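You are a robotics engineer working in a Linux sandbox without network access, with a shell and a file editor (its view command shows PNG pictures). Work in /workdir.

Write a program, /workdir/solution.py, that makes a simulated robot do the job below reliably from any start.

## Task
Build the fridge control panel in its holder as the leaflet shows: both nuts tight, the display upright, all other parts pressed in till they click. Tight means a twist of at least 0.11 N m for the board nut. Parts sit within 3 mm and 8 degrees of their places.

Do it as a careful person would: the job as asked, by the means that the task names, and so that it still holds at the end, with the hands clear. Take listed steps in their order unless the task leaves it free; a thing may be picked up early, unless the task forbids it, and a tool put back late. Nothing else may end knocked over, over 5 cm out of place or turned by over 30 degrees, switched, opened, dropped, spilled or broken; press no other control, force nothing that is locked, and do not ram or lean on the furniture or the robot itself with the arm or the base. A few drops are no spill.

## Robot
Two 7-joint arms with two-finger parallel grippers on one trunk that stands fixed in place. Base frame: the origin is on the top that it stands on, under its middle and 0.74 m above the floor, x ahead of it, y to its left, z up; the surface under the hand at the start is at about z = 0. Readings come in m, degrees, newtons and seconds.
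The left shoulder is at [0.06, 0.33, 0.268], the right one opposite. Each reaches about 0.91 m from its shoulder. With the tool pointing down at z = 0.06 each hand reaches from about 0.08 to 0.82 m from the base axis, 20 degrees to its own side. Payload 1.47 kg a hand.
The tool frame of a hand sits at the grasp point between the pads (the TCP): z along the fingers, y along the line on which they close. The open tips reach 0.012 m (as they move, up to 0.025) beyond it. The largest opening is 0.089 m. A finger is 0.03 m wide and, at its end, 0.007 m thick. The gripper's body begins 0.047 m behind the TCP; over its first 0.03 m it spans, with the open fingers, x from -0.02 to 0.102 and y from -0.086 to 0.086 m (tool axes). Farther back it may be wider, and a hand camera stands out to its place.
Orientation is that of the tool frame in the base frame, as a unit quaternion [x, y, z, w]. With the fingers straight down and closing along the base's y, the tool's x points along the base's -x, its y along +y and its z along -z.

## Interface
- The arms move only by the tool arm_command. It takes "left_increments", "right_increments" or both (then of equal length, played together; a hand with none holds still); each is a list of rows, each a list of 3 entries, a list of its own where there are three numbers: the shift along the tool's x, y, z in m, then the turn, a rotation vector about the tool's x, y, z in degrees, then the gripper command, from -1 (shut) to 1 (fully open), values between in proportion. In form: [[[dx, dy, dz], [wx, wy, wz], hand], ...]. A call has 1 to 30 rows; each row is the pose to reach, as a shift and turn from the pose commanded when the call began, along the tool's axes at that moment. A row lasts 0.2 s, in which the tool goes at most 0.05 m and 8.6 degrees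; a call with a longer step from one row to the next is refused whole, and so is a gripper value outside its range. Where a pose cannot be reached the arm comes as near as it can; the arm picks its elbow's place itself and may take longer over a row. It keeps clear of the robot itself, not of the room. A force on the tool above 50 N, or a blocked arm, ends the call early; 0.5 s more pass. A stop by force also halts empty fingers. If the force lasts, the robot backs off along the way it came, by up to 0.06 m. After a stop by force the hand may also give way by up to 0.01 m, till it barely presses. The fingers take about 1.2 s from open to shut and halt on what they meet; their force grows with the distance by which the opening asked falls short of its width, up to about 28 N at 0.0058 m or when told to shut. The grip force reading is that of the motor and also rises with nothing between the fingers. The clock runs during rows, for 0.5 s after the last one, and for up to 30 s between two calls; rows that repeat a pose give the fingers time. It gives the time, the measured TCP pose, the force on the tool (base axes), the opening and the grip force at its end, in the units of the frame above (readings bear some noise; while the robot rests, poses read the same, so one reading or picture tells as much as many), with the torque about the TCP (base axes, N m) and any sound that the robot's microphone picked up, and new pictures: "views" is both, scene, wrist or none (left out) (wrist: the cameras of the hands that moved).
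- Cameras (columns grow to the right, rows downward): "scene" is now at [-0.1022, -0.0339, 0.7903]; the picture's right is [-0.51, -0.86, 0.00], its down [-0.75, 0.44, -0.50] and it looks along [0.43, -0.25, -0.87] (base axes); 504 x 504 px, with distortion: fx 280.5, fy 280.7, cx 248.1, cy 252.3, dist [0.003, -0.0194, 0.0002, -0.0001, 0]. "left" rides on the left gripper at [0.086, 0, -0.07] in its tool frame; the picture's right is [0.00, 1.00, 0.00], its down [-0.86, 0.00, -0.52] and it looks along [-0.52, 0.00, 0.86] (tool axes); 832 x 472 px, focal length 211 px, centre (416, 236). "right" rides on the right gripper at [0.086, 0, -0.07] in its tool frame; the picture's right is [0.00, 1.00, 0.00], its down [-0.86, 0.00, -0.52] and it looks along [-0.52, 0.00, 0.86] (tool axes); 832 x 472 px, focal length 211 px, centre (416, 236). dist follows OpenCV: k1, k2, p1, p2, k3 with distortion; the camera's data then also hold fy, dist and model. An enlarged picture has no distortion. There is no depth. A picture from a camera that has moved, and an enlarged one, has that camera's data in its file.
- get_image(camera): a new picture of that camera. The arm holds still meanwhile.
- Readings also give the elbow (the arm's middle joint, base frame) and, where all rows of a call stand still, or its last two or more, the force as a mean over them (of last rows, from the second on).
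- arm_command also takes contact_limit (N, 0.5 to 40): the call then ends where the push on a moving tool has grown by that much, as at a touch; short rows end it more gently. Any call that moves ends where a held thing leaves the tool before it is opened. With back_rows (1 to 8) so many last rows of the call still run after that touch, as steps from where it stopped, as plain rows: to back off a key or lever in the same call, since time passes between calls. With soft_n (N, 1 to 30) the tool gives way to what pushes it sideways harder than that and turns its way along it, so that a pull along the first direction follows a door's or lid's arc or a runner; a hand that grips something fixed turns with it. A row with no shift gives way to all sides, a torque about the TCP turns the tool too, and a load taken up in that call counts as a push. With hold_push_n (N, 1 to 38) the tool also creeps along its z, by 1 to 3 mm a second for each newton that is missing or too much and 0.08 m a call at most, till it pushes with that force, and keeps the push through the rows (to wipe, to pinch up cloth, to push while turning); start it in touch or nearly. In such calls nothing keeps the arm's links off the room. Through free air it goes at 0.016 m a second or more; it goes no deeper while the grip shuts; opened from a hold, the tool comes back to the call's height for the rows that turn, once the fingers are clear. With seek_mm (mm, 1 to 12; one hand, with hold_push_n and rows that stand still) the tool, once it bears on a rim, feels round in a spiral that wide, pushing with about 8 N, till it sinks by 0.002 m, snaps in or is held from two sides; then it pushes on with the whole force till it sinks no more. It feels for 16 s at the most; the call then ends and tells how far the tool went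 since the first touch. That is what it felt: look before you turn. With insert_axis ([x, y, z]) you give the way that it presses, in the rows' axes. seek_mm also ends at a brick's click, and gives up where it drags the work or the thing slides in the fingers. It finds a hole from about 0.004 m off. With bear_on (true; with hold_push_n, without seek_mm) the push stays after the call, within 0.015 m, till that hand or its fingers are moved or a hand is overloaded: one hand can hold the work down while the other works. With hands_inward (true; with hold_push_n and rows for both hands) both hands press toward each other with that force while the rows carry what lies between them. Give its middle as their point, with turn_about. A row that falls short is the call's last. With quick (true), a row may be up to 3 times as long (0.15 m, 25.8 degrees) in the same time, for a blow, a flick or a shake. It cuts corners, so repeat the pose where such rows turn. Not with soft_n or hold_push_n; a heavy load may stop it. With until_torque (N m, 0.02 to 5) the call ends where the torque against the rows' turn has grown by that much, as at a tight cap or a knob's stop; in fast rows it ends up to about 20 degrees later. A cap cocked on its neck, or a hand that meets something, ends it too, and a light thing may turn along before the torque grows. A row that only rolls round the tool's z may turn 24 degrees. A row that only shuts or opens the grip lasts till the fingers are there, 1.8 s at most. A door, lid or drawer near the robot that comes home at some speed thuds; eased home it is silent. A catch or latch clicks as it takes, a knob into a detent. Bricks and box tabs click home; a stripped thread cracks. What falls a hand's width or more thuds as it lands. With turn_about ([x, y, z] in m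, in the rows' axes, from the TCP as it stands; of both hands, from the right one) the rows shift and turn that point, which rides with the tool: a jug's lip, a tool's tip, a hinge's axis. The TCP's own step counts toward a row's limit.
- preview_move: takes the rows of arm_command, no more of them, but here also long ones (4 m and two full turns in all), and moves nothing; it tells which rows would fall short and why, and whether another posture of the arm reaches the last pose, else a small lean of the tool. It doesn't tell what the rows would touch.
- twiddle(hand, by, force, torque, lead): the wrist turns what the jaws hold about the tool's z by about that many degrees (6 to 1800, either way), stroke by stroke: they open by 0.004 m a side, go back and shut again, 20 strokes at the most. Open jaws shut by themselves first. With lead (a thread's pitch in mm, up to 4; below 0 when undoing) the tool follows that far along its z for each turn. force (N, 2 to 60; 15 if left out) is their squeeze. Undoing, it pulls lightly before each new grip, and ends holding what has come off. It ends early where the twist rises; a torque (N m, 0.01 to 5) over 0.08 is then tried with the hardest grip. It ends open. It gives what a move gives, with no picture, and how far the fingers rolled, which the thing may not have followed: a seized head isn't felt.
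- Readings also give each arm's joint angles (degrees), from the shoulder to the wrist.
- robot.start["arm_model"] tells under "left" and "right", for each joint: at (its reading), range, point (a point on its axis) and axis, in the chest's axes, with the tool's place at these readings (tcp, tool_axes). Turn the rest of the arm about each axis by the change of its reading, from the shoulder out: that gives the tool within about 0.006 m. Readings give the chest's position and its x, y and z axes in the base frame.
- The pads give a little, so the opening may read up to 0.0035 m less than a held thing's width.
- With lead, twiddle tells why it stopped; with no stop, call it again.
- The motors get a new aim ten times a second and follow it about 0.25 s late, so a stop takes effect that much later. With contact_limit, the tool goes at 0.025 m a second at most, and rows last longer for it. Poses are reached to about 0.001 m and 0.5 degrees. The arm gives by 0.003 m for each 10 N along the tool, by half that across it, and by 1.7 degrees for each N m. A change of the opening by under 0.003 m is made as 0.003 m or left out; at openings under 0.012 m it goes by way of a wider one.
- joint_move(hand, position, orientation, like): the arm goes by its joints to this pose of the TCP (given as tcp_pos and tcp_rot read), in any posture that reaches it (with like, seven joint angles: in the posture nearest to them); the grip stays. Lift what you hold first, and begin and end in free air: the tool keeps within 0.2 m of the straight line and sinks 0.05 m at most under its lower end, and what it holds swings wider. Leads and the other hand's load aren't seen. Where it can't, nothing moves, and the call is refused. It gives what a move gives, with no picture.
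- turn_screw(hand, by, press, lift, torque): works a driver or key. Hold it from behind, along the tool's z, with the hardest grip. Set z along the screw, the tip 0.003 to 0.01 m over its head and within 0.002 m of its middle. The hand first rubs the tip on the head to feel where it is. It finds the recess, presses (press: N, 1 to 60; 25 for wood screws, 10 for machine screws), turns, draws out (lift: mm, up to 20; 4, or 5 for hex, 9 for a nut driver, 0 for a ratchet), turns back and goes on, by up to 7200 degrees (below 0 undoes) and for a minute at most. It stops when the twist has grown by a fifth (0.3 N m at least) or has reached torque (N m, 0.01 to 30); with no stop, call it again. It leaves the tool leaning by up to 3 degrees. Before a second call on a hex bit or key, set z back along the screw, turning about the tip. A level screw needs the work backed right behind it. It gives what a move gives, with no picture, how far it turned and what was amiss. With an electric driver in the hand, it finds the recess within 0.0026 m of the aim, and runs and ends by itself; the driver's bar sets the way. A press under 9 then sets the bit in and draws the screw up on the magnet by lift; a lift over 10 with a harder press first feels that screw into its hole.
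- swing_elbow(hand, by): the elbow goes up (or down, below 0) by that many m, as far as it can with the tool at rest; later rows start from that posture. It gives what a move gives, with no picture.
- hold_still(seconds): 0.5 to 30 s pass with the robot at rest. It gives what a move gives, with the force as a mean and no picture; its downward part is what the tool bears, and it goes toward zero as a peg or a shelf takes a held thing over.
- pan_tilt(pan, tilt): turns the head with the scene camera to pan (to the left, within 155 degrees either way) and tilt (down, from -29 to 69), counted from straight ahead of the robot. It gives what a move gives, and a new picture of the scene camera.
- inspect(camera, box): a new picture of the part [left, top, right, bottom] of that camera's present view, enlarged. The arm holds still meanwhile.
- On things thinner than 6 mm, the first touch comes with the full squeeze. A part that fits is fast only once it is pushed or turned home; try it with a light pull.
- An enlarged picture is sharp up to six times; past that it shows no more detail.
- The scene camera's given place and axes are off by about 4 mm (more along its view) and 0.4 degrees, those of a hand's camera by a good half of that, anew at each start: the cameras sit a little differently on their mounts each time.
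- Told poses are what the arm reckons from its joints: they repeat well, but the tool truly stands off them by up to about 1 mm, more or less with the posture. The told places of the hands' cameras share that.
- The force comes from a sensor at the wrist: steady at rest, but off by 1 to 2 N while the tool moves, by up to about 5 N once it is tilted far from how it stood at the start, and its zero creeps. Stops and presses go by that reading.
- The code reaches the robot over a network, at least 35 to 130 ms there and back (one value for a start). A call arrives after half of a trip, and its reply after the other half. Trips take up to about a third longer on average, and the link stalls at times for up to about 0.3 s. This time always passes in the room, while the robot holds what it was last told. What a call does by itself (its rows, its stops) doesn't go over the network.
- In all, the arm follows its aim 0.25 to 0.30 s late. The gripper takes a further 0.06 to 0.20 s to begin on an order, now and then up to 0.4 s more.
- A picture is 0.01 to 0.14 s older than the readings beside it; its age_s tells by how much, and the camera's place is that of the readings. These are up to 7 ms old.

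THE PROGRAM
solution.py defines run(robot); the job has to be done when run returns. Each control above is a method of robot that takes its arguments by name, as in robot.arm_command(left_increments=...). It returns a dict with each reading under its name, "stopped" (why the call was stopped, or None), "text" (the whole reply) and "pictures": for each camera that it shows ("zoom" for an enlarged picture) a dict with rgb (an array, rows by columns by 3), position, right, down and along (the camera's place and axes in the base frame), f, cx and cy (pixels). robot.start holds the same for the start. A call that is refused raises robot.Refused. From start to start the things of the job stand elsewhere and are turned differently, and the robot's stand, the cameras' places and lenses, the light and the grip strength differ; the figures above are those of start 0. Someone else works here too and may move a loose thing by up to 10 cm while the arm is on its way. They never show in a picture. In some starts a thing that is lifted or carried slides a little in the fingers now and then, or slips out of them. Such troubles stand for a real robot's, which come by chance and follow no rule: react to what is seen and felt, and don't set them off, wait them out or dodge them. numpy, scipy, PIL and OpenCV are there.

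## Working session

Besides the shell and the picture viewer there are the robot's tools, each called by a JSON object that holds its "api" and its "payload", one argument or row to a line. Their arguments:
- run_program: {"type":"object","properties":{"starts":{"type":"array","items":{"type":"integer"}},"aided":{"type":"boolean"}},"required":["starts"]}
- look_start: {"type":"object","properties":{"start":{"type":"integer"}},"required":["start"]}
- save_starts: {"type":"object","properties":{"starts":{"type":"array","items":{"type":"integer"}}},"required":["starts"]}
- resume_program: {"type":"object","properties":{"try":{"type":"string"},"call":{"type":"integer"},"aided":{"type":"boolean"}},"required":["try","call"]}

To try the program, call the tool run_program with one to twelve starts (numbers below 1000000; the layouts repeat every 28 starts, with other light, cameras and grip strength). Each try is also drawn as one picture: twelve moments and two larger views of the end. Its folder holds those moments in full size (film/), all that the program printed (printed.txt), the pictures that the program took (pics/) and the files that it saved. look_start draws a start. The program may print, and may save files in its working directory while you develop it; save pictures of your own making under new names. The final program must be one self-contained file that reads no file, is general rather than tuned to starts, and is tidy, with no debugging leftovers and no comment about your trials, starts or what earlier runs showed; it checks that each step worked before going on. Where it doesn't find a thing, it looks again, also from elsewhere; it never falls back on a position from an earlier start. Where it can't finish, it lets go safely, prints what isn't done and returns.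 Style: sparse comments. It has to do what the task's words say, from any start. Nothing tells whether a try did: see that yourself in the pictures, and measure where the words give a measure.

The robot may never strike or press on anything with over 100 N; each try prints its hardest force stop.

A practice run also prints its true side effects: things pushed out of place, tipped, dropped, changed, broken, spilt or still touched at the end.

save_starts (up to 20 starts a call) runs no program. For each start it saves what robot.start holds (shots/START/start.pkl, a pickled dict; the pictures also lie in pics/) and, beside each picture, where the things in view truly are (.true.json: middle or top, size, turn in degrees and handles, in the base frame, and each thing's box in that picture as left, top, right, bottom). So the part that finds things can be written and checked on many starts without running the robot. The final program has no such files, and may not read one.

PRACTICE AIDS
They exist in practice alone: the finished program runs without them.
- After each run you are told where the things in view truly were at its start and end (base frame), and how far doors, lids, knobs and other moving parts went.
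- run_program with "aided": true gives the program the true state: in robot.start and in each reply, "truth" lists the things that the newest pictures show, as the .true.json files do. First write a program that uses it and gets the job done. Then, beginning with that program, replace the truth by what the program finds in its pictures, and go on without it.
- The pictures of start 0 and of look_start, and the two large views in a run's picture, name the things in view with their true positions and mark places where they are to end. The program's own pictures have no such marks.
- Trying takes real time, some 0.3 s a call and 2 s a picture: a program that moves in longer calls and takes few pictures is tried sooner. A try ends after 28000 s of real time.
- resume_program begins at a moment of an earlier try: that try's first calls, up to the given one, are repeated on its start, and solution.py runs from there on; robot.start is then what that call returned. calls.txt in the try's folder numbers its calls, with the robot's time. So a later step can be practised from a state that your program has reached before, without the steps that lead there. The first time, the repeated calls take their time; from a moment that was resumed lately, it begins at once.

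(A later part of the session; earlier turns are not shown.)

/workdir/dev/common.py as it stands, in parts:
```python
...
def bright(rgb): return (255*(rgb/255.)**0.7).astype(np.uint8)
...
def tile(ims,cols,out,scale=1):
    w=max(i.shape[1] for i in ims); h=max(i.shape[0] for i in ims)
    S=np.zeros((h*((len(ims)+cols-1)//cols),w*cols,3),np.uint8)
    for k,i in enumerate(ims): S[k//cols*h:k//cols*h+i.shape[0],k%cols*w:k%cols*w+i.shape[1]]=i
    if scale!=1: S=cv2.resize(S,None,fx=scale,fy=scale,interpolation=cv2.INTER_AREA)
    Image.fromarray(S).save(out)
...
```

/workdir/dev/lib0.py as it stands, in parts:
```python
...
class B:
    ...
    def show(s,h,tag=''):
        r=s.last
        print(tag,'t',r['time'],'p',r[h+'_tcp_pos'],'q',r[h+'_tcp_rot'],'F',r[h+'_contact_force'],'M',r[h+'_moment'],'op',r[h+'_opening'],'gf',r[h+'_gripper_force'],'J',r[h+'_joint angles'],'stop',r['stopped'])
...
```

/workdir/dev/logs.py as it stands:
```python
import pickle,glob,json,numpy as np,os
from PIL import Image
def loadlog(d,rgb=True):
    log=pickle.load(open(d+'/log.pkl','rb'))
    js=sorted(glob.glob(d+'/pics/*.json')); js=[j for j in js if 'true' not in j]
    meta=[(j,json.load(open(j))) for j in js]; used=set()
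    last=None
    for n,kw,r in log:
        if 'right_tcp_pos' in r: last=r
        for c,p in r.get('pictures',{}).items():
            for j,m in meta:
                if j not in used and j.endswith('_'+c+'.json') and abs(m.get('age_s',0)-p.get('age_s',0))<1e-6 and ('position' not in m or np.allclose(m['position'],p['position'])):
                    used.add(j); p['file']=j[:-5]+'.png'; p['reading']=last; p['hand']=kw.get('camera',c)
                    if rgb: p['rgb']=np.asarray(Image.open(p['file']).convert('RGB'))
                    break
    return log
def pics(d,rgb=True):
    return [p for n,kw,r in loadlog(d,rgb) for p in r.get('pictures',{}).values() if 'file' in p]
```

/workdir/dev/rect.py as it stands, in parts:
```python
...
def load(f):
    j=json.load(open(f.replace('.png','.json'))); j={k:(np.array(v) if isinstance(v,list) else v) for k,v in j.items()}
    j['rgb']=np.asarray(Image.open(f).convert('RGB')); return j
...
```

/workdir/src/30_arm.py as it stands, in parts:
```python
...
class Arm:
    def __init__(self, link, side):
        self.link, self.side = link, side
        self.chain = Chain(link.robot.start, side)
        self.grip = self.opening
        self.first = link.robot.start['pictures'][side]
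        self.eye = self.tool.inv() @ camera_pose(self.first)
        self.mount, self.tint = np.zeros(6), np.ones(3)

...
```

View /tmp/s.png

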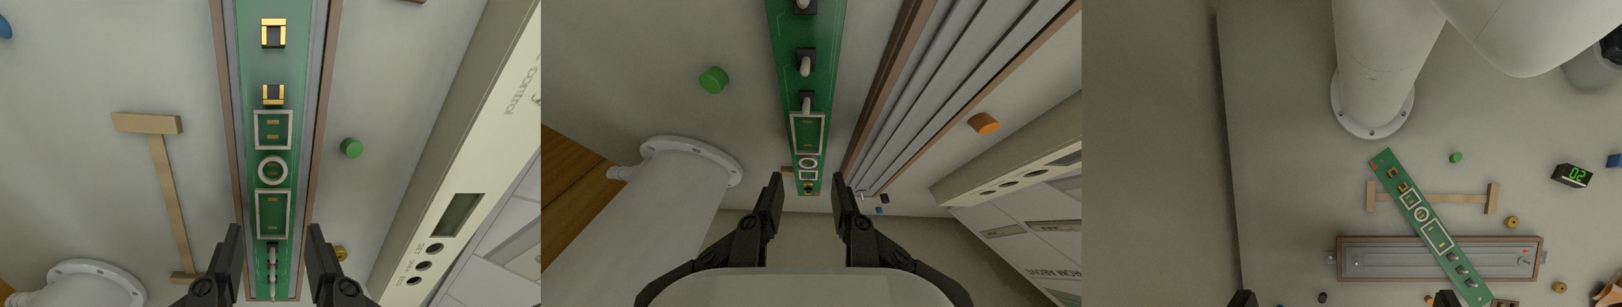

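```bash
cd /workdir && cat > dev/show.py <<'EOF'
# show.py cols scale run:idx ...  (pictures by call index; run like 019_start6)
from common import *
if os.path.exists('/tmp/s.png'): os.remove('/tmp/s.png')
ims=[]; L={}
for a in sys.argv[3:]:
    d,ii=a.split(':')
    if d not in L: L[d]=loadlog('runs/'+d,False)
    for i in ii.split(','):
        if i[0]=='f': im=np.asarray(Image.open(sorted(glob.glob(f'runs/{d}/film/*'))[int(i[1:])]).convert('RGB'))
        else:
            k=int(i)
            while not any('file' in p for p in L[d][k][2].get('pictures',{}).values()): k-=1
            im=bright(np.asarray(Image.open([p for p in L[d][k][2]['pictures'].values() if 'file' in p][-1]['file']).convert('RGB')))
        im=im.copy(); cv2.putText(im,f'{d[4:]}:{i}',(5,22),0,.7,(255,255,0),2); ims.append(im)
tile(ims,int(sys.argv[1]),'/tmp/s.png',float(sys.argv[2]))
EOF
python dev/show.py 3 .65 019_start6:73,76 019_start1:273 019_start20:69,74,119
python - <<'EOF'
import sys; sys.path.insert(0,'dev')
from common import *
for d,lo,hi in (('runs/019_start6',77,103),('runs/019_start20',75,111)):
    log=loadlog(d,False)
    for i in range(lo,hi+1):
        n,kw,r=log[i]; T=Rotation.from_quat(r['right_tcp_rot']).as_matrix()
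        print(i,len(kw.get('right_increments',[])),(np.array(r['right_tcp_pos'])*1e3).round(1),round(np.degrees(np.arctan2(T[1,0],T[0,0])),1),r.get('right_opening'),r.get('right_contact_force'),r.get('right_moment'))
EOF
```

```text
77 1 [ 315.7 -303.    71.2] -89.6 0.0196 [-0.3, -0.4, -0.1] [0.04, -0.05, 0.01]
78 16 [ 315.5 -303.    61.3] -89.6 0.0196 [-0.3, -0.1, 0.2] [0.04, -0.02, 0.0]
79 7 [ 315.9 -303.2   61.2] -137.4 0.0196 [0.0, -0.8, 0.0] [0.07, -0.03, -0.02]
80 3 [ 315.9 -303.2   61.2] -137.4 0.0256 [-0.2, -0.3, 0.3] [0.04, -0.04, 0.0]
81 1 [ 314.9 -302.8   57.7] -137.4 0.0256 [-0.3, -0.5, 0.3] [0.06, -0.06, 0.0]
82 12 [ 315.8 -302.5   59.1] -137.9 0.0193 [0.0, 1.4, 3.1] [0.08, -0.01, 0.02]
83 12 [ 315.6 -302.6   58.8] -138.1 0.02 [-0.9, -0.5, 3.3] [0.11, -0.03, 0.02]
84 12 [ 315.7 -302.5   59.3] -137.8 0.02 [-1.0, -0.9, 3.2] [0.03, -0.01, 0.01]
85 12 [ 315.5 -302.7   59. ] -137.8 0.0187 [-1.2, -0.5, 3.7] [0.04, -0.01, 0.01]
86 12 [ 315.8 -302.5   58.8] -138.1 0.02 [-1.2, -0.2, 3.7] [0.0, 0.0, 0.02]
87 12 [ 315.4 -303.    59.4] -137.4 0.02 [-0.7, -0.9, 3.3] [0.04, 0.02, 0.01]
88 12 [ 315.5 -302.8   59. ] -138.2 0.0193 [-1.1, -0.1, 3.6] [-0.01, 0.0, -0.02]
89 12 [ 316.  -302.4   58.9] -137.9 0.0196 [-0.8, -0.4, 3.3] [0.06, -0.02, 0.01]
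90 12 [ 315.1 -303.1   59.2] -137.5 0.02 [-1.4, -0.1, 3.6] [0.03, -0.05, 0.01]
91 12 [ 315.9 -302.8   59.1] -138.1 0.0193 [-1.5, -0.3, 3.7] [-0.01, -0.05, 0.01]
92 12 [ 316.  -302.9   58.9] -138.1 0.0196 [-0.2, 1.5, 3.1] [0.05, -0.02, 0.01]
93 12 [ 316.  -303.1   59.3] -138.2 0.02 [-0.4, -0.8, 3.6] [0.08, -0.01, 0.0]
94 12 [ 315.6 -302.8   58.9] -138.1 0.0193 [-1.1, -0.9, 4.6] [-0.07, -0.05, -0.03]
95 12 [ 315.9 -302.6   58.9] -137.8 0.0196 [-1.6, -0.9, 3.5] [0.1, -0.02, 0.02]
96 12 [ 315.5 -303.    58.8] -137.7 0.02 [-0.2, -0.5, 0.6] [0.03, -0.05, -0.03]
97 12 [ 315.6 -303.1   58.7] -137.8 0.0193 [-0.5, -0.6, 0.3] [0.05, -0.08, -0.03]
98 12 [ 315.8 -303.1   59.4] -137.9 0.0196 [-1.6, 0.0, 3.5] [0.02, -0.03, 0.01]
99 12 [ 315.8 -302.7   59.2] -137.9 0.02 [-1.6, 0.0, 3.5] [0.02, -0.02, -0.02]
100 12 [ 315.7 -303.2   59. ] -138.1 0.0193 [-1.8, 0.0, 3.6] [-0.04, -0.02, 0.01]
101 22 [ 315.6 -302.9   59.5] -137.8 0.0196 [-1.1, -0.3, 3.6] [0.0, -0.02, 0.0]
102 22 [ 315.9 -302.7   59.2] -137.7 0.02 [-1.1, 0.3, 3.6] [0.02, 0.0, 0.0]
103 22 [ 317.  -302.5   60. ] -132.5 0.02 [0.4, 6.8, 1.5] [-0.07, -0.2, -0.08]
75 1 [ 315.  -303.1   70.4] -89.5 0.0191 [0.3, -0.4, -0.4] [0.06, 0.04, 0.02]
76 16 [ 315.2 -302.7   62.2] -89.8 0.0191 [0.1, -0.6, 0.8] [0.07, 0.01, 0.03]
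77 7 [ 315.1 -302.7   62.2] -137.8 0.0191 [-0.2, 0.2, 0.6] [-0.08, -0.03, 0.0]
78 3 [ 315.2 -302.7   62.1] -137.7 0.0253 [0.2, -0.5, 0.2] [0.07, 0.03, 0.03]
79 1 [ 315.5 -302.8   58.3] -137.7 0.0253 [0.1, 0.0, -0.1] [0.0, 0.0, 0.03]
80 1 [ 315.8 -302.8   58.5] -138.2 0.0253 [-0.1, 0.3, 0.2] [-0.03, -0.01, 0.03]
81 1 [ 314.3 -301.9   57.4] -137.7 0.0253 [0.2, -0.2, 0.3] [0.03, 0.03, 0.02]
82 1 [ 315.3 -303.2   58.7] -137.7 0.0253 [0.2, -0.2, 0.2] [0.03, 0.03, 0.02]
83 12 [ 315.2 -302.9   59.3] -138.3 0.02 [-1.2, 0.1, 3.7] [0.04, 0.05, 0.03]
84 12 [ 315.5 -303.    58.9] -138.5 0.0196 [-1.4, 0.0, 3.9] [-0.04, 0.02, 0.04]
85 12 [ 315.6 -303.1   58.8] -138.1 0.0191 [1.9, 0.4, 2.4] [0.04, 0.09, 0.0]
86 12 [ 315.4 -303.1   58.8] -137.9 0.02 [-0.3, 0.0, 0.7] [-0.04, 0.0, 0.0]
87 12 [ 315.5 -303.3   58.9] -138.3 0.0196 [-1.9, 0.0, 3.7] [-0.03, -0.08, 0.03]
88 12 [ 315.6 -303.2   59.1] -138.5 0.0191 [-1.6, 0.2, 4.1] [-0.02, 0.03, 0.04]
89 12 [ 315.5 -303.3   59.5] -138.1 0.02 [-1.2, -0.8, 3.5] [0.01, 0.06, 0.03]
90 12 [ 315.5 -303.2   58.9] -138.2 0.02 [-1.2, -0.5, 3.9] [0.02, 0.05, 0.03]
91 12 [ 315.7 -303.    59.3] -138.2 0.0191 [-0.9, -0.2, 3.4] [0.04, 0.05, 0.03]
92 12 [ 315.5 -303.    59.4] -138.1 0.0196 [1.3, 0.0, 2.8] [0.07, -0.01, 0.0]
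93 12 [ 315.5 -303.2   58.8] -137.8 0.02 [0.3, -0.5, 0.5] [0.03, 0.02, 0.03]
94 12 [ 315.4 -303.3   59.1] -138.3 0.0191 [-1.5, 0.1, 3.3] [-0.03, -0.01, 0.03]
95 12 [ 315.5 -303.2   59.3] -138.2 0.0196 [-1.3, -0.5, 3.5] [0.02, 0.03, 0.01]
96 12 [ 315.3 -303.2   59. ] -138.3 0.02 [-1.8, -0.2, 3.7] [0.04, 0.0, 0.02]
97 12 [ 315.5 -303.4   58.8] -137.8 0.0191 [0.1, -0.1, 0.5] [0.02, 0.0, 0.0]
98 12 [ 315.5 -303.3   59. ] -138.3 0.0196 [-1.3, -0.4, 3.8] [0.05, 0.05, 0.04]
99 12 [ 315.6 -303.2   59.2] -138.2 0.02 [-1.6, -0.3, 3.2] [0.03, -0.03, 0.03]
100 12 [ 315.6 -303.2   59.3] -138.3 0.0191 [-1.1, -0.4, 3.7] [0.05, 0.06, 0.02]
101 12 [ 315.6 -302.9   58.8] -138.1 0.0196 [0.1, -0.6, 0.1] [0.04, -0.05, 0.0]
102 22 [ 315.5 -303.    59. ] -138.1 0.02 [-0.3, -0.4, 3.4] [0.04, 0.03, 0.04]
103 22 [ 315.4 -303.6   59. ] -138.1 0.0191 [-1.9, 0.1, 3.4] [0.03, -0.02, 0.02]
104 22 [ 315.4 -303.5   58.8] -132.8 0.0191 [0.0, -0.1, 0.4] [-0.02, -0.01, 0.02]
105 3 [ 315.4 -303.4   58.8] -132.7 0.0255 [-0.2, 0.2, 0.3] [-0.03, -0.03, 0.01]
106 1 [ 315.4 -303.5   58.7] -138.3 0.0255 [0.2, 0.0, 0.0] [-0.01, 0.03, 0.02]
107 24 [ 314.7 -303.1   59.4] -137.8 0.0191 [-0.5, 0.4, 0.2] [-0.05, 0.0, 0.17]
108 24 [ 315.1 -302.9   59.4] -138.1 0.0191 [0.1, -0.1, 0.3] [0.06, 0.05, 0.09]
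109 24 [ 315.4 -303.5   59.9] -107.5 0.0191 [0.0, 0.2, 0.6] [-0.04, 0.04, 0.01]
110 3 [ 315.4 -303.5   59.8] -107.5 0.0253 [-0.1, 0.3, 0.6] [-0.05, -0.01, 0.01]
111 5 [ 315.1 -303.1   59.4] -138.3 0.0253 [0.3, -0.1, 0.4] [0.01, 0.04, 0.0]
```

View /tmp/s.png

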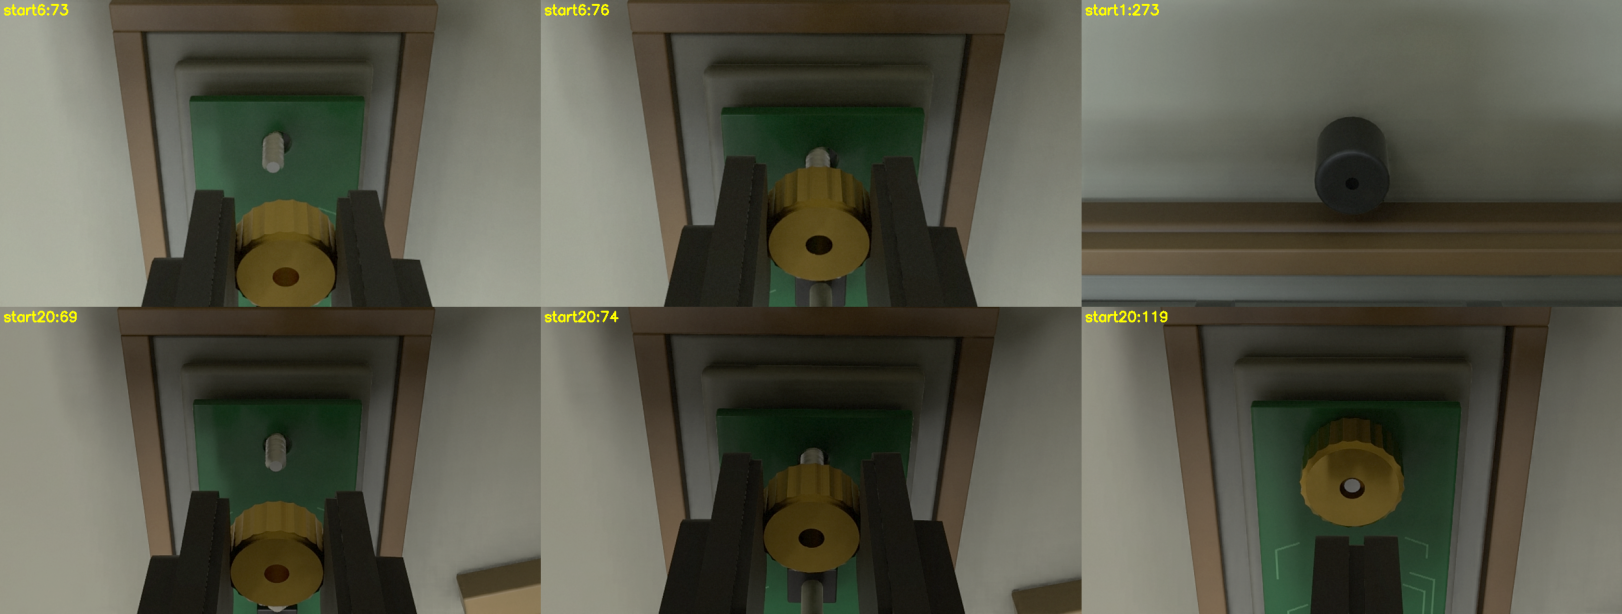

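View /workdir/runs/019_start6/film.png

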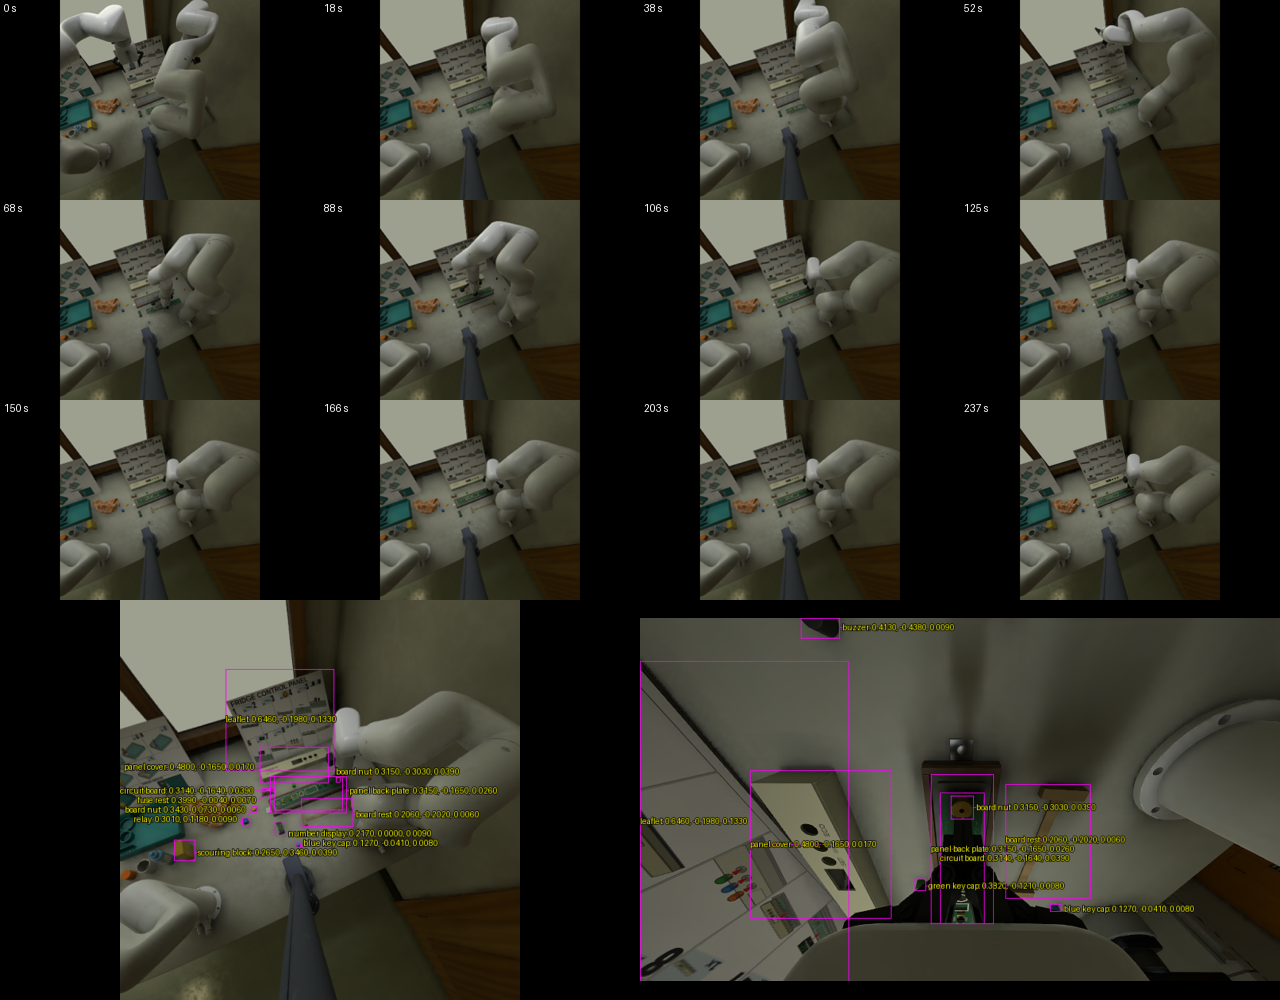

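```bash
cd /workdir && ls runs/019_start6 runs/019_start6/film; python - <<'EOF'
import sys; sys.path.insert(0,'dev')
from common import *
log=loadlog('runs/019_start6',False)
for i in (103,109,117): print(i,[l for l in log[i][2]['text'].split('\n') if not l.startswith(('left','chest','truth','head'))])
for d in ('019_start1','019_start11'):
  log=loadlog('runs/'+d,False) if d!='019_start11' else pickle.load(open('runs/'+d+'/log.pkl','rb'))
  for i,(n,kw,r) in enumerate(log[:240]):
    if 'until_torque' in kw and (r['stopped'] or kw['until_torque']>.15):
        T=Rotation.from_quat(r['right_tcp_rot']).as_matrix()
        print(d,i,len(kw.get('right_increments',[])),(np.array(r['right_tcp_pos'])*1e3).round(1),round(np.degrees(np.arctan2(T[1,0],T[0,0])),1),r.get('right_opening'),r.get('right_contact_force'),r.get('right_moment'),(r['stopped'] or '')[:18])
EOF
```

```text
runs/019_start6:
calls.txt
film
film.png
log.pkl
pics
printed.txt
solution.py
trace.txt

runs/019_start6/film:
00_0s.png
01_18s.png
02_38s.png
03_52s.png
04_68s.png
05_88s.png
06_106s.png
07_125s.png
08_150s.png
09_166s.png
10_203s.png
11_237s.png
103 ['time: 209.3', 'right_tcp_pos: [0.317, -0.3025, 0.06]', 'right_tcp_rot: [-0.403, 0.915, 0.001, 0.002]', 'right_contact_force: [0.4, 6.8, 1.5]', 'right_moment: [-0.07, -0.2, -0.08]', 'right_opening: 0.02', 'right_gripper_force: 27.1', 'right_joint angles: [-19.5, -24.8, 32.0, 170.2, 23.9, 33.4, 122.2]', 'right_elbow: [-0.0089, -0.2761, 0.553]', "right joints allow a turn about the tool's z of: [70.0, -360.0]", 'stopped in row 22 (right hand): the torque grew by the amount asked; the commanded pose is now the measured one']
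109 ['time: 223.6', 'right_tcp_pos: [0.3156, -0.3025, 0.0604]', 'right_tcp_rot: [-0.54, 0.842, -0.002, 0.002]', 'right_contact_force: [-0.2, 0.1, 1.8]', 'right_moment: [-0.05, -0.05, -0.08]', 'right_opening: 0.0193', 'right_gripper_force: 28.3', 'right_joint angles: [-16.2, -24.8, 28.2, 170.7, 21.1, 33.0, 106.4]', 'right_elbow: [-0.01, -0.284, 0.5532]', "right joints allow a turn about the tool's z of: [90.0, -340.0]", 'stopped in row 13 (right hand): the torque grew by the amount asked; the commanded pose is now the measured one']
117 ['time: 235.7', 'right_tcp_pos: [0.3154, -0.3026, 0.0693]', 'right_tcp_rot: [0.71, -0.704, 0.0, 0.001]', 'right_contact_force: [-1.8, -0.7, 4.8]', 'right_moment: [-0.08, 0.0, -0.01]', 'right_opening: 0.0', 'right_gripper_force: 20.4', 'right_joint angles: [-18.6, -27.6, 30.6, 169.9, 23.1, 36.7, 79.7]', 'right_elbow: [-0.022, -0.2739, 0.5491]', "right joints allow a turn about the tool's z of: [110.0, -320.0]", "stopped in row 9 (right hand): the force on the tool changed by as much as was asked; the commanded pose now lies on the row's line, as far along as the tool got"]
019_start1 129 22 [ 316.4 -303.    58.7] -130.8 0.0189 [0.1, -0.3, 0.0] [-0.01, 0.01, -0.11] stopped in row 22 
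019_start1 132 24 [ 316.  -302.9   58.6] -137.9 0.0192 [0.4, -0.4, 0.9] [-0.06, -0.02, -0.06] 
019_start1 133 24 [ 316.5 -303.    59. ] -105.6 0.0189 [0.2, -0.7, -0.1] [0.0, 0.02, -0.16] stopped in row 9 (
019_start1 227 12 [314.8 -27.1  59.3] -82.5 0.0192 [0.5, -0.4, 0.0] [0.07, 0.0, -0.17] stopped in row 9 (
019_start1 230 24 [315.1 -27.3  59.2] -107.1 0.0198 [0.7, -0.9, 0.5] [0.08, 0.06, 0.15] 
019_start1 231 24 [315.5 -26.8  60.1] -93.0 0.0192 [0.4, 0.0, 0.4] [0.1, 0.02, 0.0] stopped in row 17 
019_start11 106 22 [ 315.1 -303.2   58.7] -136.2 0.0191 [-0.5, 0.0, 0.4] [-0.04, 0.0, -0.08] stopped in row 22 
019_start11 109 24 [ 315.3 -303.4   59.6] -137.9 0.0199 [-0.3, 0.5, 0.1] [-0.05, -0.02, 0.05] 
019_start11 110 24 [ 315.4 -303.2   60.1] -120.4 0.0191 [0.0, 0.0, 0.2] [0.03, 0.05, -0.04] stopped in row 15 
019_start11 219 12 [314.3 -27.7  58.9] -105.0 0.0199 [-0.5, 0.1, 0.2] [0.01, -0.05, -0.09] stopped in row 12 
019_start11 222 24 [314.4 -28.   60.2] -106.7 0.0191 [-0.5, -0.1, 3.0] [0.01, -0.02, 0.22] 
019_start11 223 24 [314.3 -28.4  60.4] -107.2 0.0195 [-1.3, -0.6, 3.9] [-0.03, -0.02, 0.01] 
019_start11 224 24 [314.4 -27.4  60.8] -76.7 0.0191 [-0.2, 0.2, 0.5] [-0.02, 0.03, -0.16] stopped in row 9 (
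```

```bash
cd /workdir; ls; wc -l src/* dev/*.py; cat src/00_head.py src/20_kinematics.py src/25_space.py
```

```text
__pycache__
dev
pics
runs
shots
solution.py
src
start0
    80 src/00_head.py
   322 src/10_fit.py
   111 src/12_shapes.py
    95 src/14_kinds.py
   125 src/15_find.py
    85 src/20_kinematics.py
   183 src/25_space.py
   141 src/30_arm.py
    70 src/35_pilot.py
   153 src/40_bench.py
   183 src/50_handling.py
   228 src/60_job.py
    30 dev/armtest.py
    33 dev/common.py
    25 dev/d1.py
    21 dev/d2.py
    11 dev/d3.py
   111 dev/dims.py
    32 dev/e1.py
    37 dev/e10.py
    15 dev/e11.py
    49 dev/e2.py
    21 dev/e3.py
    21 dev/e4.py
    39 dev/e5.py
    25 dev/e6.py
    25 dev/e7.py
    34 dev/e8.py
    60 dev/e9.py
    12 dev/lay.py
    97 dev/lib0.py
    37 dev/lib1.py
    62 dev/lib2.py
    18 dev/logs.py
    21 dev/logwrap.py
    18 dev/m1.py
    21 dev/m2.py
    30 dev/m3.py
    16 dev/m4.py
    22 dev/m5.py
    26 dev/m6.py
    36 dev/m7.py
    27 dev/m8.py
     1 dev/model_const.py
    42 dev/p1.py
    11 dev/p2.py
    21 dev/rect.py
    19 dev/sheet.py
    15 dev/show.py
    72 dev/spy.py
    11 dev/sv.py
     7 dev/t1.py
    42 dev/t2.py
    12 dev/truth.py
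    23 dev/w1.py
  3084 total
"""Builds the fridge control panel: board, nuts, fuse, buzzer, relay, display, cover, key caps."""
import copy
import itertools
from dataclasses import dataclass

import cv2
import numpy as np
from scipy.sparse.csgraph import dijkstra
from scipy.spatial.transform import Rotation

MM = 0.001
EX, EY, EZ = np.eye(3)


class Trouble(Exception):
    """A step did not work; it may be tried again."""


class Refusal(Trouble):
    """The robot did not take a call."""


class GiveUp(Exception):
    """The job cannot be finished."""


# ---------------------------------------------------------------- geometry

def turn(vector):
    return Rotation.from_rotvec(vector).as_matrix()


def turn_vector(matrix):
    return Rotation.from_matrix(matrix).as_rotvec()


def unit(vector):
    return vector / np.linalg.norm(vector, axis=-1, keepdims=True)


def wrap(angle, period=2 * np.pi):
    return (angle + period / 2) % period - period / 2


class Pose:
    def __init__(self, p=(0, 0, 0), R=None):
        self.p = np.array(p, float)
        self.R = np.eye(3) if R is None else np.array(R, float)

    @staticmethod
    def flat(x, y, z, yaw):
        return Pose((x, y, z), turn(EZ * yaw))

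    def __matmul__(self, other):
        return Pose(self.p + self.R @ other.p, self.R @ other.R)

    def __call__(self, points):
        return np.asarray(points) @ self.R.T + self.p

    def inv(self):
        return Pose(-self.R.T @ self.p, self.R.T)

    def shifted(self, by):
        return Pose(self.p + by, self.R)

    def nudged(self, step):
        return Pose(self.p + step[:3], turn(step[3:6]) @ self.R)

    def step_to(self, other):
        return np.r_[other.p - self.p, turn_vector(other.R @ self.R.T)]

    @property
    def yaw(self):
        return np.arctan2(self.R[1, 0], self.R[0, 0])

    @property
    def tilt(self):
        return np.arccos(np.clip(self.R[2, 2], -1, 1))




# ---------------------------------------------------------------- the arms' reach and their clearance

ARM_BALLS = np.array([  # link, centre from the shoulder with all joints at zero, radius
    (0, 0, 0, -.25, .066), (0, 0, 0, -.19, .052), (0, 0, 0, -.13, .052), (1, 0, 0, -.07, .052), (1, 0, 0, 0, .058),
    (1, 0, .04, 0, .055), (2, 0, .09, 0, .052), (2, 0, .1, .06, .042), (2, 0, .09, .12, .048), (2, 0, .04, .125, .052),
    (2, 0, 0, .135, .055), (2, 0, 0, .185, .048), (3, 0, 0, .235, .048), (3, 0, 0, .293, .05),
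    (3, .0525, 0, .293, .053), (3, .0525, -.04, .293, .05), (4, .0525, -.068, .293, .052), (4, .02, -.072, .345, .046),
    (4, -.025, -.068, .4, .052), (4, -.025, -.035, .405, .05), (4, -.025, 0, .405, .053), (4, -.025, 0, .46, .043),
    (5, -.025, 0, .51, .043), (5, -.025, -.02, .555, .043), (5, -.025, -.05, .595, .037), (5, -.025, -.05, .6355, .045),
    (6, -.025, 0, .6355, .045), (6, -.065, 0, .6355, .046), (6, -.101, 0, .635, .046), (6, -.101, 0, .67, .043)])
HAND_BALLS = np.array([  # in the tool frame
    (0, 0, -.17, .052), (0, 0, -.13, .042), (0, .018, -.095, .036), (0, -.018, -.095, .036), (0, .027, -.065, .024),
    (0, -.027, -.065, .024), (0, 0, -.065, .024), (-.043, 0, -.099, .027), (.091, 0, -.082, .021), (.06, 0, -.102, .012)])


def tip_depth(opening):
    """How far the finger tips reach beyond the TCP."""
    return np.sqrt(0.055 ** 2 - ((opening - 0.018) / 2) ** 2) - 0.0299


def hand_balls(opening):
    finger = [(x, .0035, -z, .0035) for x in (-.0115, -.004, .004, .0115) for z in (.0035, .009)]
    finger += [(x, .0055, -z, .0055) for x in (-.0095, 0, .0095) for z in (.016, .024, .032)]
    finger += [(0, .011, -.046, .013), (0, .022, -.057, .013), (0, .03, -.068, .013)]
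    finger = np.array(finger) + [0, opening / 2, tip_depth(opening), 0]
    return np.vstack([HAND_BALLS, finger, finger * [1, -1, 1, 1]])


def tool_down(yaw, lean=(0, 0)):
    """Fingers down and closing along the heading yaw + 90 degrees; the camera lies toward yaw.

    lean: by how much the wrist leans toward the base's x and y, in radians.
    """
    return turn([-lean[1], lean[0], 0]) @ turn(EZ * yaw) @ np.diag([1.0, -1, -1])


class Chain:
    """Kinematics of one arm, for many postures at once."""

    def __init__(self, start, side):
        model = start['arm_model'][side]
        chest = Pose(start['chest position'], np.array(start['chest axes']).T)
        self.points, self.axes = chest(model['point']), unit(np.array(model['axis']) @ chest.R.T)
        self.tool = chest @ Pose(model['tcp'], Rotation.from_matrix(np.array(model['tool_axes']).T).as_matrix())
        self.limits = np.radians(model['range']).T + [[0.04], [-0.04]]
        self.limits[1, 3] += 0.03
        self.zero = np.radians(model['at'])
        R, p = (v[0] for v in self.links(np.zeros((1, 7))))
        self.shoulder = self.points[1]
        self.link = ARM_BALLS[:, 0].astype(int)
        self.centres = np.einsum('nji,nj->ni', R[self.link], self.shoulder + ARM_BALLS[:, 1:4] - p[self.link])

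    def links(self, q):
        turns = turn(((q - self.zero)[..., None] * self.axes).reshape(-1, 3)).reshape(len(q), 7, 3, 3)
        R, p = np.empty((len(q), 8, 3, 3)), np.zeros((len(q), 8, 3))
        R[:, 0] = np.eye(3)
        for j, point in enumerate(self.points):
            R[:, j + 1] = R[:, j] @ turns[:, j]
            p[:, j + 1] = p[:, j] + R[:, j] @ point - R[:, j + 1] @ point
        return R, p

    def tcp(self, q):
        R, p = self.links(q)
        return R[:, 7] @ self.tool.p + p[:, 7], R[:, 7] @ self.tool.R

    def balls(self, q):
        R, p = self.links(q)
        centres = np.einsum('knij,nj->kni', R[:, self.link], self.centres) + p[:, self.link]
        return np.concatenate([centres, np.broadcast_to(ARM_BALLS[:, 4:], (len(q), len(self.link), 1))], 2)

    def reach(self, q, position, rotation, rounds=4):
        """Postures near q for the tool poses, what they miss by, and the way in which the elbow is free."""
        for count in range(rounds + 1):
            R, p = self.links(q)
            tcp = R[:, 7] @ self.tool.p + p[:, 7]
            miss = np.c_[position - tcp, 0.3 * turn_vector(rotation @ (R[:, 7] @ self.tool.R).transpose(0, 2, 1))]
            axes = np.einsum('knij,nj->kni', R[:, :7], self.axes)
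            points = np.einsum('knij,nj->kni', R[:, :7], self.points) + p[:, :7]
            rates = np.concatenate([np.cross(axes, tcp[:, None] - points), 0.3 * axes], 2)
            if count == rounds:
                return q, np.linalg.norm(miss, axis=1), np.linalg.svd(rates)[0][:, :, 6]
            step = (rates @ np.linalg.solve(rates.transpose(0, 2, 1) @ rates + 2e-5 * np.eye(6), miss[..., None]))[..., 0]
            q = np.clip(q + step * 0.5 / np.maximum(np.abs(step).max(1, keepdims=True), 0.5), *self.limits)


@dataclass
class Block:
    """A box to keep clear of."""
    pose: Pose
    half: np.ndarray

    @staticmethod
    def between(low, high, frame=Pose()):
        return Block(frame @ Pose(np.add(low, high) / 2), np.subtract(high, low) / 2)

    def balls(self, radius):
        counts = np.ceil(self.half / radius).astype(int)
        axes = [np.linspace(-1, 1, n + (n > 1)) * max(h - radius, 0) for h, n in zip(self.half, counts)]
        centres = self.pose(list(itertools.product(*axes)))
        return np.c_[centres, np.full(len(centres), radius)]


def block_gaps(balls, blocks):
    """For each ball, its gap to the nearest block."""
    flat = balls.reshape(-1, 4)
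    low, high = flat[:, :3].min(0), flat[:, :3].max(0)
    gaps = np.full(len(flat), 0.2)
    for block in blocks:
        extent = np.abs(block.pose.R) @ block.half + 0.12
        if (block.pose.p + extent > low).all() and (block.pose.p - extent < high).all():
            beyond = np.abs((flat[:, :3] - block.pose.p) @ block.pose.R) - block.half
            outside = np.maximum(beyond, 0)
            distance = np.sqrt(np.einsum('ij,ij->i', outside, outside))
            inside = distance == 0
            distance[inside] = beyond[inside].max(1)
            gaps = np.minimum(gaps, distance - flat[:, 3])
    return gaps.reshape(balls.shape[:-1])


def ball_gaps(a, b):
    products = a[..., :3] @ np.swapaxes(b[..., :3], -1, -2)
    squares = (a[..., :3] ** 2).sum(-1)[..., None] + (b[..., :3] ** 2).sum(-1)[..., None, :] - 2 * products
    return (np.sqrt(np.maximum(squares, 0)) - a[..., 3:] - b[..., None, :, 3]).min((-1, -2))


class Space:
    """The free space of one arm with a given hand opening and load."""
    WEIGHTS = np.array([1, 1, 0.8, 0.8, 0.5, 0.5, 0.2])

    def __init__(self, chain, room, things, other, opening, load=None, air=0.0):
        self.chain, self.room, self.things, self.other, self.air = chain, room, things, other, air
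        self.hand = hand_balls(opening) if load is None else np.vstack([hand_balls(opening), load])
        self.margin = np.where(np.arange(len(self.hand)) < len(HAND_BALLS), 0.006, 0.001)

    def hand_at(self, position, rotation):
        centres = np.einsum('kij,nj->kni', rotation, self.hand[:, :3]) + position[:, None]
        return np.concatenate([centres, np.broadcast_to(self.hand[:, 3:], (*centres.shape[:2], 1))], 2)

    def hand_clearance(self, position, rotation):
        hand = self.hand_at(position, rotation)
        return (block_gaps(hand, self.room + self.things) - self.margin).min(1) - self.air

    def arm_clearance(self, q):
        arm, hand, link = self.chain.balls(q), self.hand_at(*self.chain.tcp(q)), self.chain.link
        body = hand[:, :len(HAND_BALLS)]
        return np.min([block_gaps(arm[:, link >= 2], self.room).min(1) - 0.014,
                       ball_gaps(np.concatenate([arm, body], 1), self.other) - 0.022,
                       ball_gaps(hand, self.other) - 0.004 - self.air,
                       ball_gaps(hand, arm[:, link <= 3]) - 0.004 - self.air,
                       ball_gaps(body, arm[:, link <= 3]) - 0.022,
                       ball_gaps(arm[:, link >= 5], arm[:, link <= 2]) - 0.022,
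                       ball_gaps(arm[:, link == 4], arm[:, link <= 1]) - 0.008,
                       ball_gaps(body, arm[:, link == 4]) - 0.008], 0)

    def clearance(self, q):
        return np.minimum(self.arm_clearance(q), self.hand_clearance(*self.chain.tcp(q)))

    def strain(self, q):
        """How awkward postures are: near things, near joint limits, or with the elbow far out."""
        slack = np.minimum(q - self.chain.limits[0], self.chain.limits[1] - q)
        return ((np.maximum(0.03 - self.arm_clearance(q), 0) / 0.02) ** 2
                + (np.maximum(0.3 - slack, 0) ** 2).sum(1) * 6 + 0.1 * np.sin(q[:, 4]) ** 2 + 0.02 * q[:, 2] ** 2)

    def eased(self, q, position, rotation, steps=(0.12,)):
        """Postures for the tool poses near q, with the elbow swung to where it has more room."""
        q, miss, free = self.chain.reach(q, position, rotation)
        for step in steps:
            tries = np.clip(q + np.array([0, step, -step])[:, None, None] * free, *self.chain.limits).reshape(-1, 7)
            tries, miss, free = self.chain.reach(tries, np.tile(position, (3, 1)), np.tile(rotation, (3, 1, 1)), 2)
            best = (self.strain(tries) + 2000 * miss).reshape(3, -1).argmin(0) * len(q) + np.arange(len(q))
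            q, miss, free = tries[best], miss[best], free[best]
        return q, miss < 0.3 * MM

    def postures(self, poses, near):
        """Sound postures for the tool poses, and the index of the pose that each one reaches."""
        chain, none = self.chain, (np.zeros((0, 7)), np.zeros(0, int))
        position, rotation = np.array([pose.p for pose in poses]), np.array([pose.R for pose in poses])
        index = np.flatnonzero(self.hand_clearance(position, rotation) > 0) if poses else []
        if not len(index):
            return none
        seeds = [(out, lean, -out, 2.3, roll, pitch, 0)
                 for out, lean in ((0, 0), (-1, 0.4), (1, 0.4), (-1, -0.5), (1, -0.5))
                 for roll, pitch in ((0, 0.7), (2.6, -0.5), (-2.6, -0.5))]
        q, index = np.tile(np.vstack([seeds, near]), (len(index), 1)), np.repeat(index, len(seeds) + 1)
        position, rotation = position[index], rotation[index]
        offset = position - chain.shoulder
        q[:, 0] += np.arctan2(offset[:, 1], offset[:, 0]) * chain.axes[0, 2]
        q[len(seeds)::len(seeds) + 1] = near
        for rounds in (0, 3, 3):
            q = chain.reach(q, position, rotation, rounds)[0]
            left = chain.tcp(q)[1].transpose(0, 2, 1) @ rotation
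            roll = np.arctan2(left[:, 1, 0] - left[:, 0, 1], left[:, 0, 0] + left[:, 1, 1])
            q[:, 6] = np.clip(wrap(q[:, 6] + roll * np.sign(chain.axes[6] @ chain.tool.R[:, 2])), *chain.limits[:, 6])
        q, miss, _ = chain.reach(q, position, rotation, 6)
        near_enough = miss < 0.01
        if not near_enough.any():
            return none
        q, reached = self.eased(q[near_enough], position[near_enough], rotation[near_enough], (0.3, 0.3, 0.15))
        sound = reached & (self.clearance(q) > 0)
        return q[sound], index[near_enough][sound]

    def can_roll(self, q, angle):
        """Whether the wrist can roll both ways by an angle."""
        free = np.abs(q[:, 6]) + angle < self.chain.limits[1, 6]
        for share in (-1, -0.6, 0.6, 1):
            free &= self.clearance(q + np.eye(7)[6] * angle * share) > 0
        return free

    def approaches(self, poses, height, near, roll=0.0):
        """Postures from which the hand can sink by height onto tool poses, their strain, and the poses' indices."""
        q, index = self.postures(poses, near)
        if not len(q):
            return q, np.zeros(0), index
        strain, sound = self.strain(q), self.can_roll(q, roll)
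        position, rotation = self.chain.tcp(q)
        for share in (1 / 3, 2 / 3, 1):
            q, miss, _ = self.chain.reach(q, position + EZ * height * share, rotation)
            sound &= (miss < 0.3 * MM) & (self.clearance(q) > 0)
        return q[sound], np.maximum(strain, self.strain(q))[sound], index[sound]

    def distance(self, a, b):
        return np.linalg.norm((a - b) * self.WEIGHTS, axis=-1)

    def passable(self, a, b, least=0.0):
        count = int(self.distance(a, b) / 0.025) + 2
        q = a + np.linspace(0, 1, count + 1)[1:, None] * (b - a)
        return all(self.clearance(part).min() >= least for part in (q[::-6], q))

    def waypoints(self, start, goal):
        """Postures with the hand on and above the straight line between two postures."""
        share, rise = (v.reshape(-1, 1) for v in np.meshgrid(np.linspace(0, 1, 5), (0, 0.02, 0.06, 0.14)))
        ends = self.chain.tcp(np.array([start, goal]))[0]
        q = start + share * (goal - start)
        q, reached = self.eased(q, ends[0] + share * (ends[1] - ends[0]) + rise * EZ, self.chain.tcp(q)[1], (0.2, 0.1))
        return q[reached & (self.clearance(q) > 0)]

    def route(self, start, goal, generator):
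        """Postures from start to goal with free straight joint moves between them, or None."""
        least = min(0.0, self.clearance(np.array([start, goal])).min() - 0.5 * MM)
        if self.passable(start, goal, least):
            return [goal]
        nodes = np.vstack([start, goal, self.waypoints(start, goal)])
        blocked, free = {(0, 1)}, set()
        for scatter in (0, 0.1, 0.2, 0.35, 0.5, 0.8):
            share = np.clip(generator.uniform(-0.2, 1.2, (200, 1)), 0, 1)
            fresh = start + share * (goal - start) + generator.normal(0, scatter, (200, 7))
            fresh = np.clip(fresh, *self.chain.limits)
            nodes = np.vstack([nodes, fresh[self.clearance(fresh) > 0.008][:60 if scatter else 0]])
            lengths = self.distance(nodes[:, None], nodes) + 0.15
            for _ in range(40):
                for i, j in blocked:
                    lengths[i, j] = lengths[j, i] = 0
                before = dijkstra(lengths ** 1.3, indices=1, return_predecessors=True)[1]
                if before[0] < 0:
                    break
                path = [0]
                while path[-1] != 1:
                    path.append(before[path[-1]])
                for edge in zip(path, path[1:]):
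                    if edge not in free and not self.passable(*nodes[list(edge)], least if min(edge) < 2 else 0.0):
                        blocked.add(edge)
                        break
                    free.add(edge)
                else:
                    return list(nodes[path[1:]])
        return None
```

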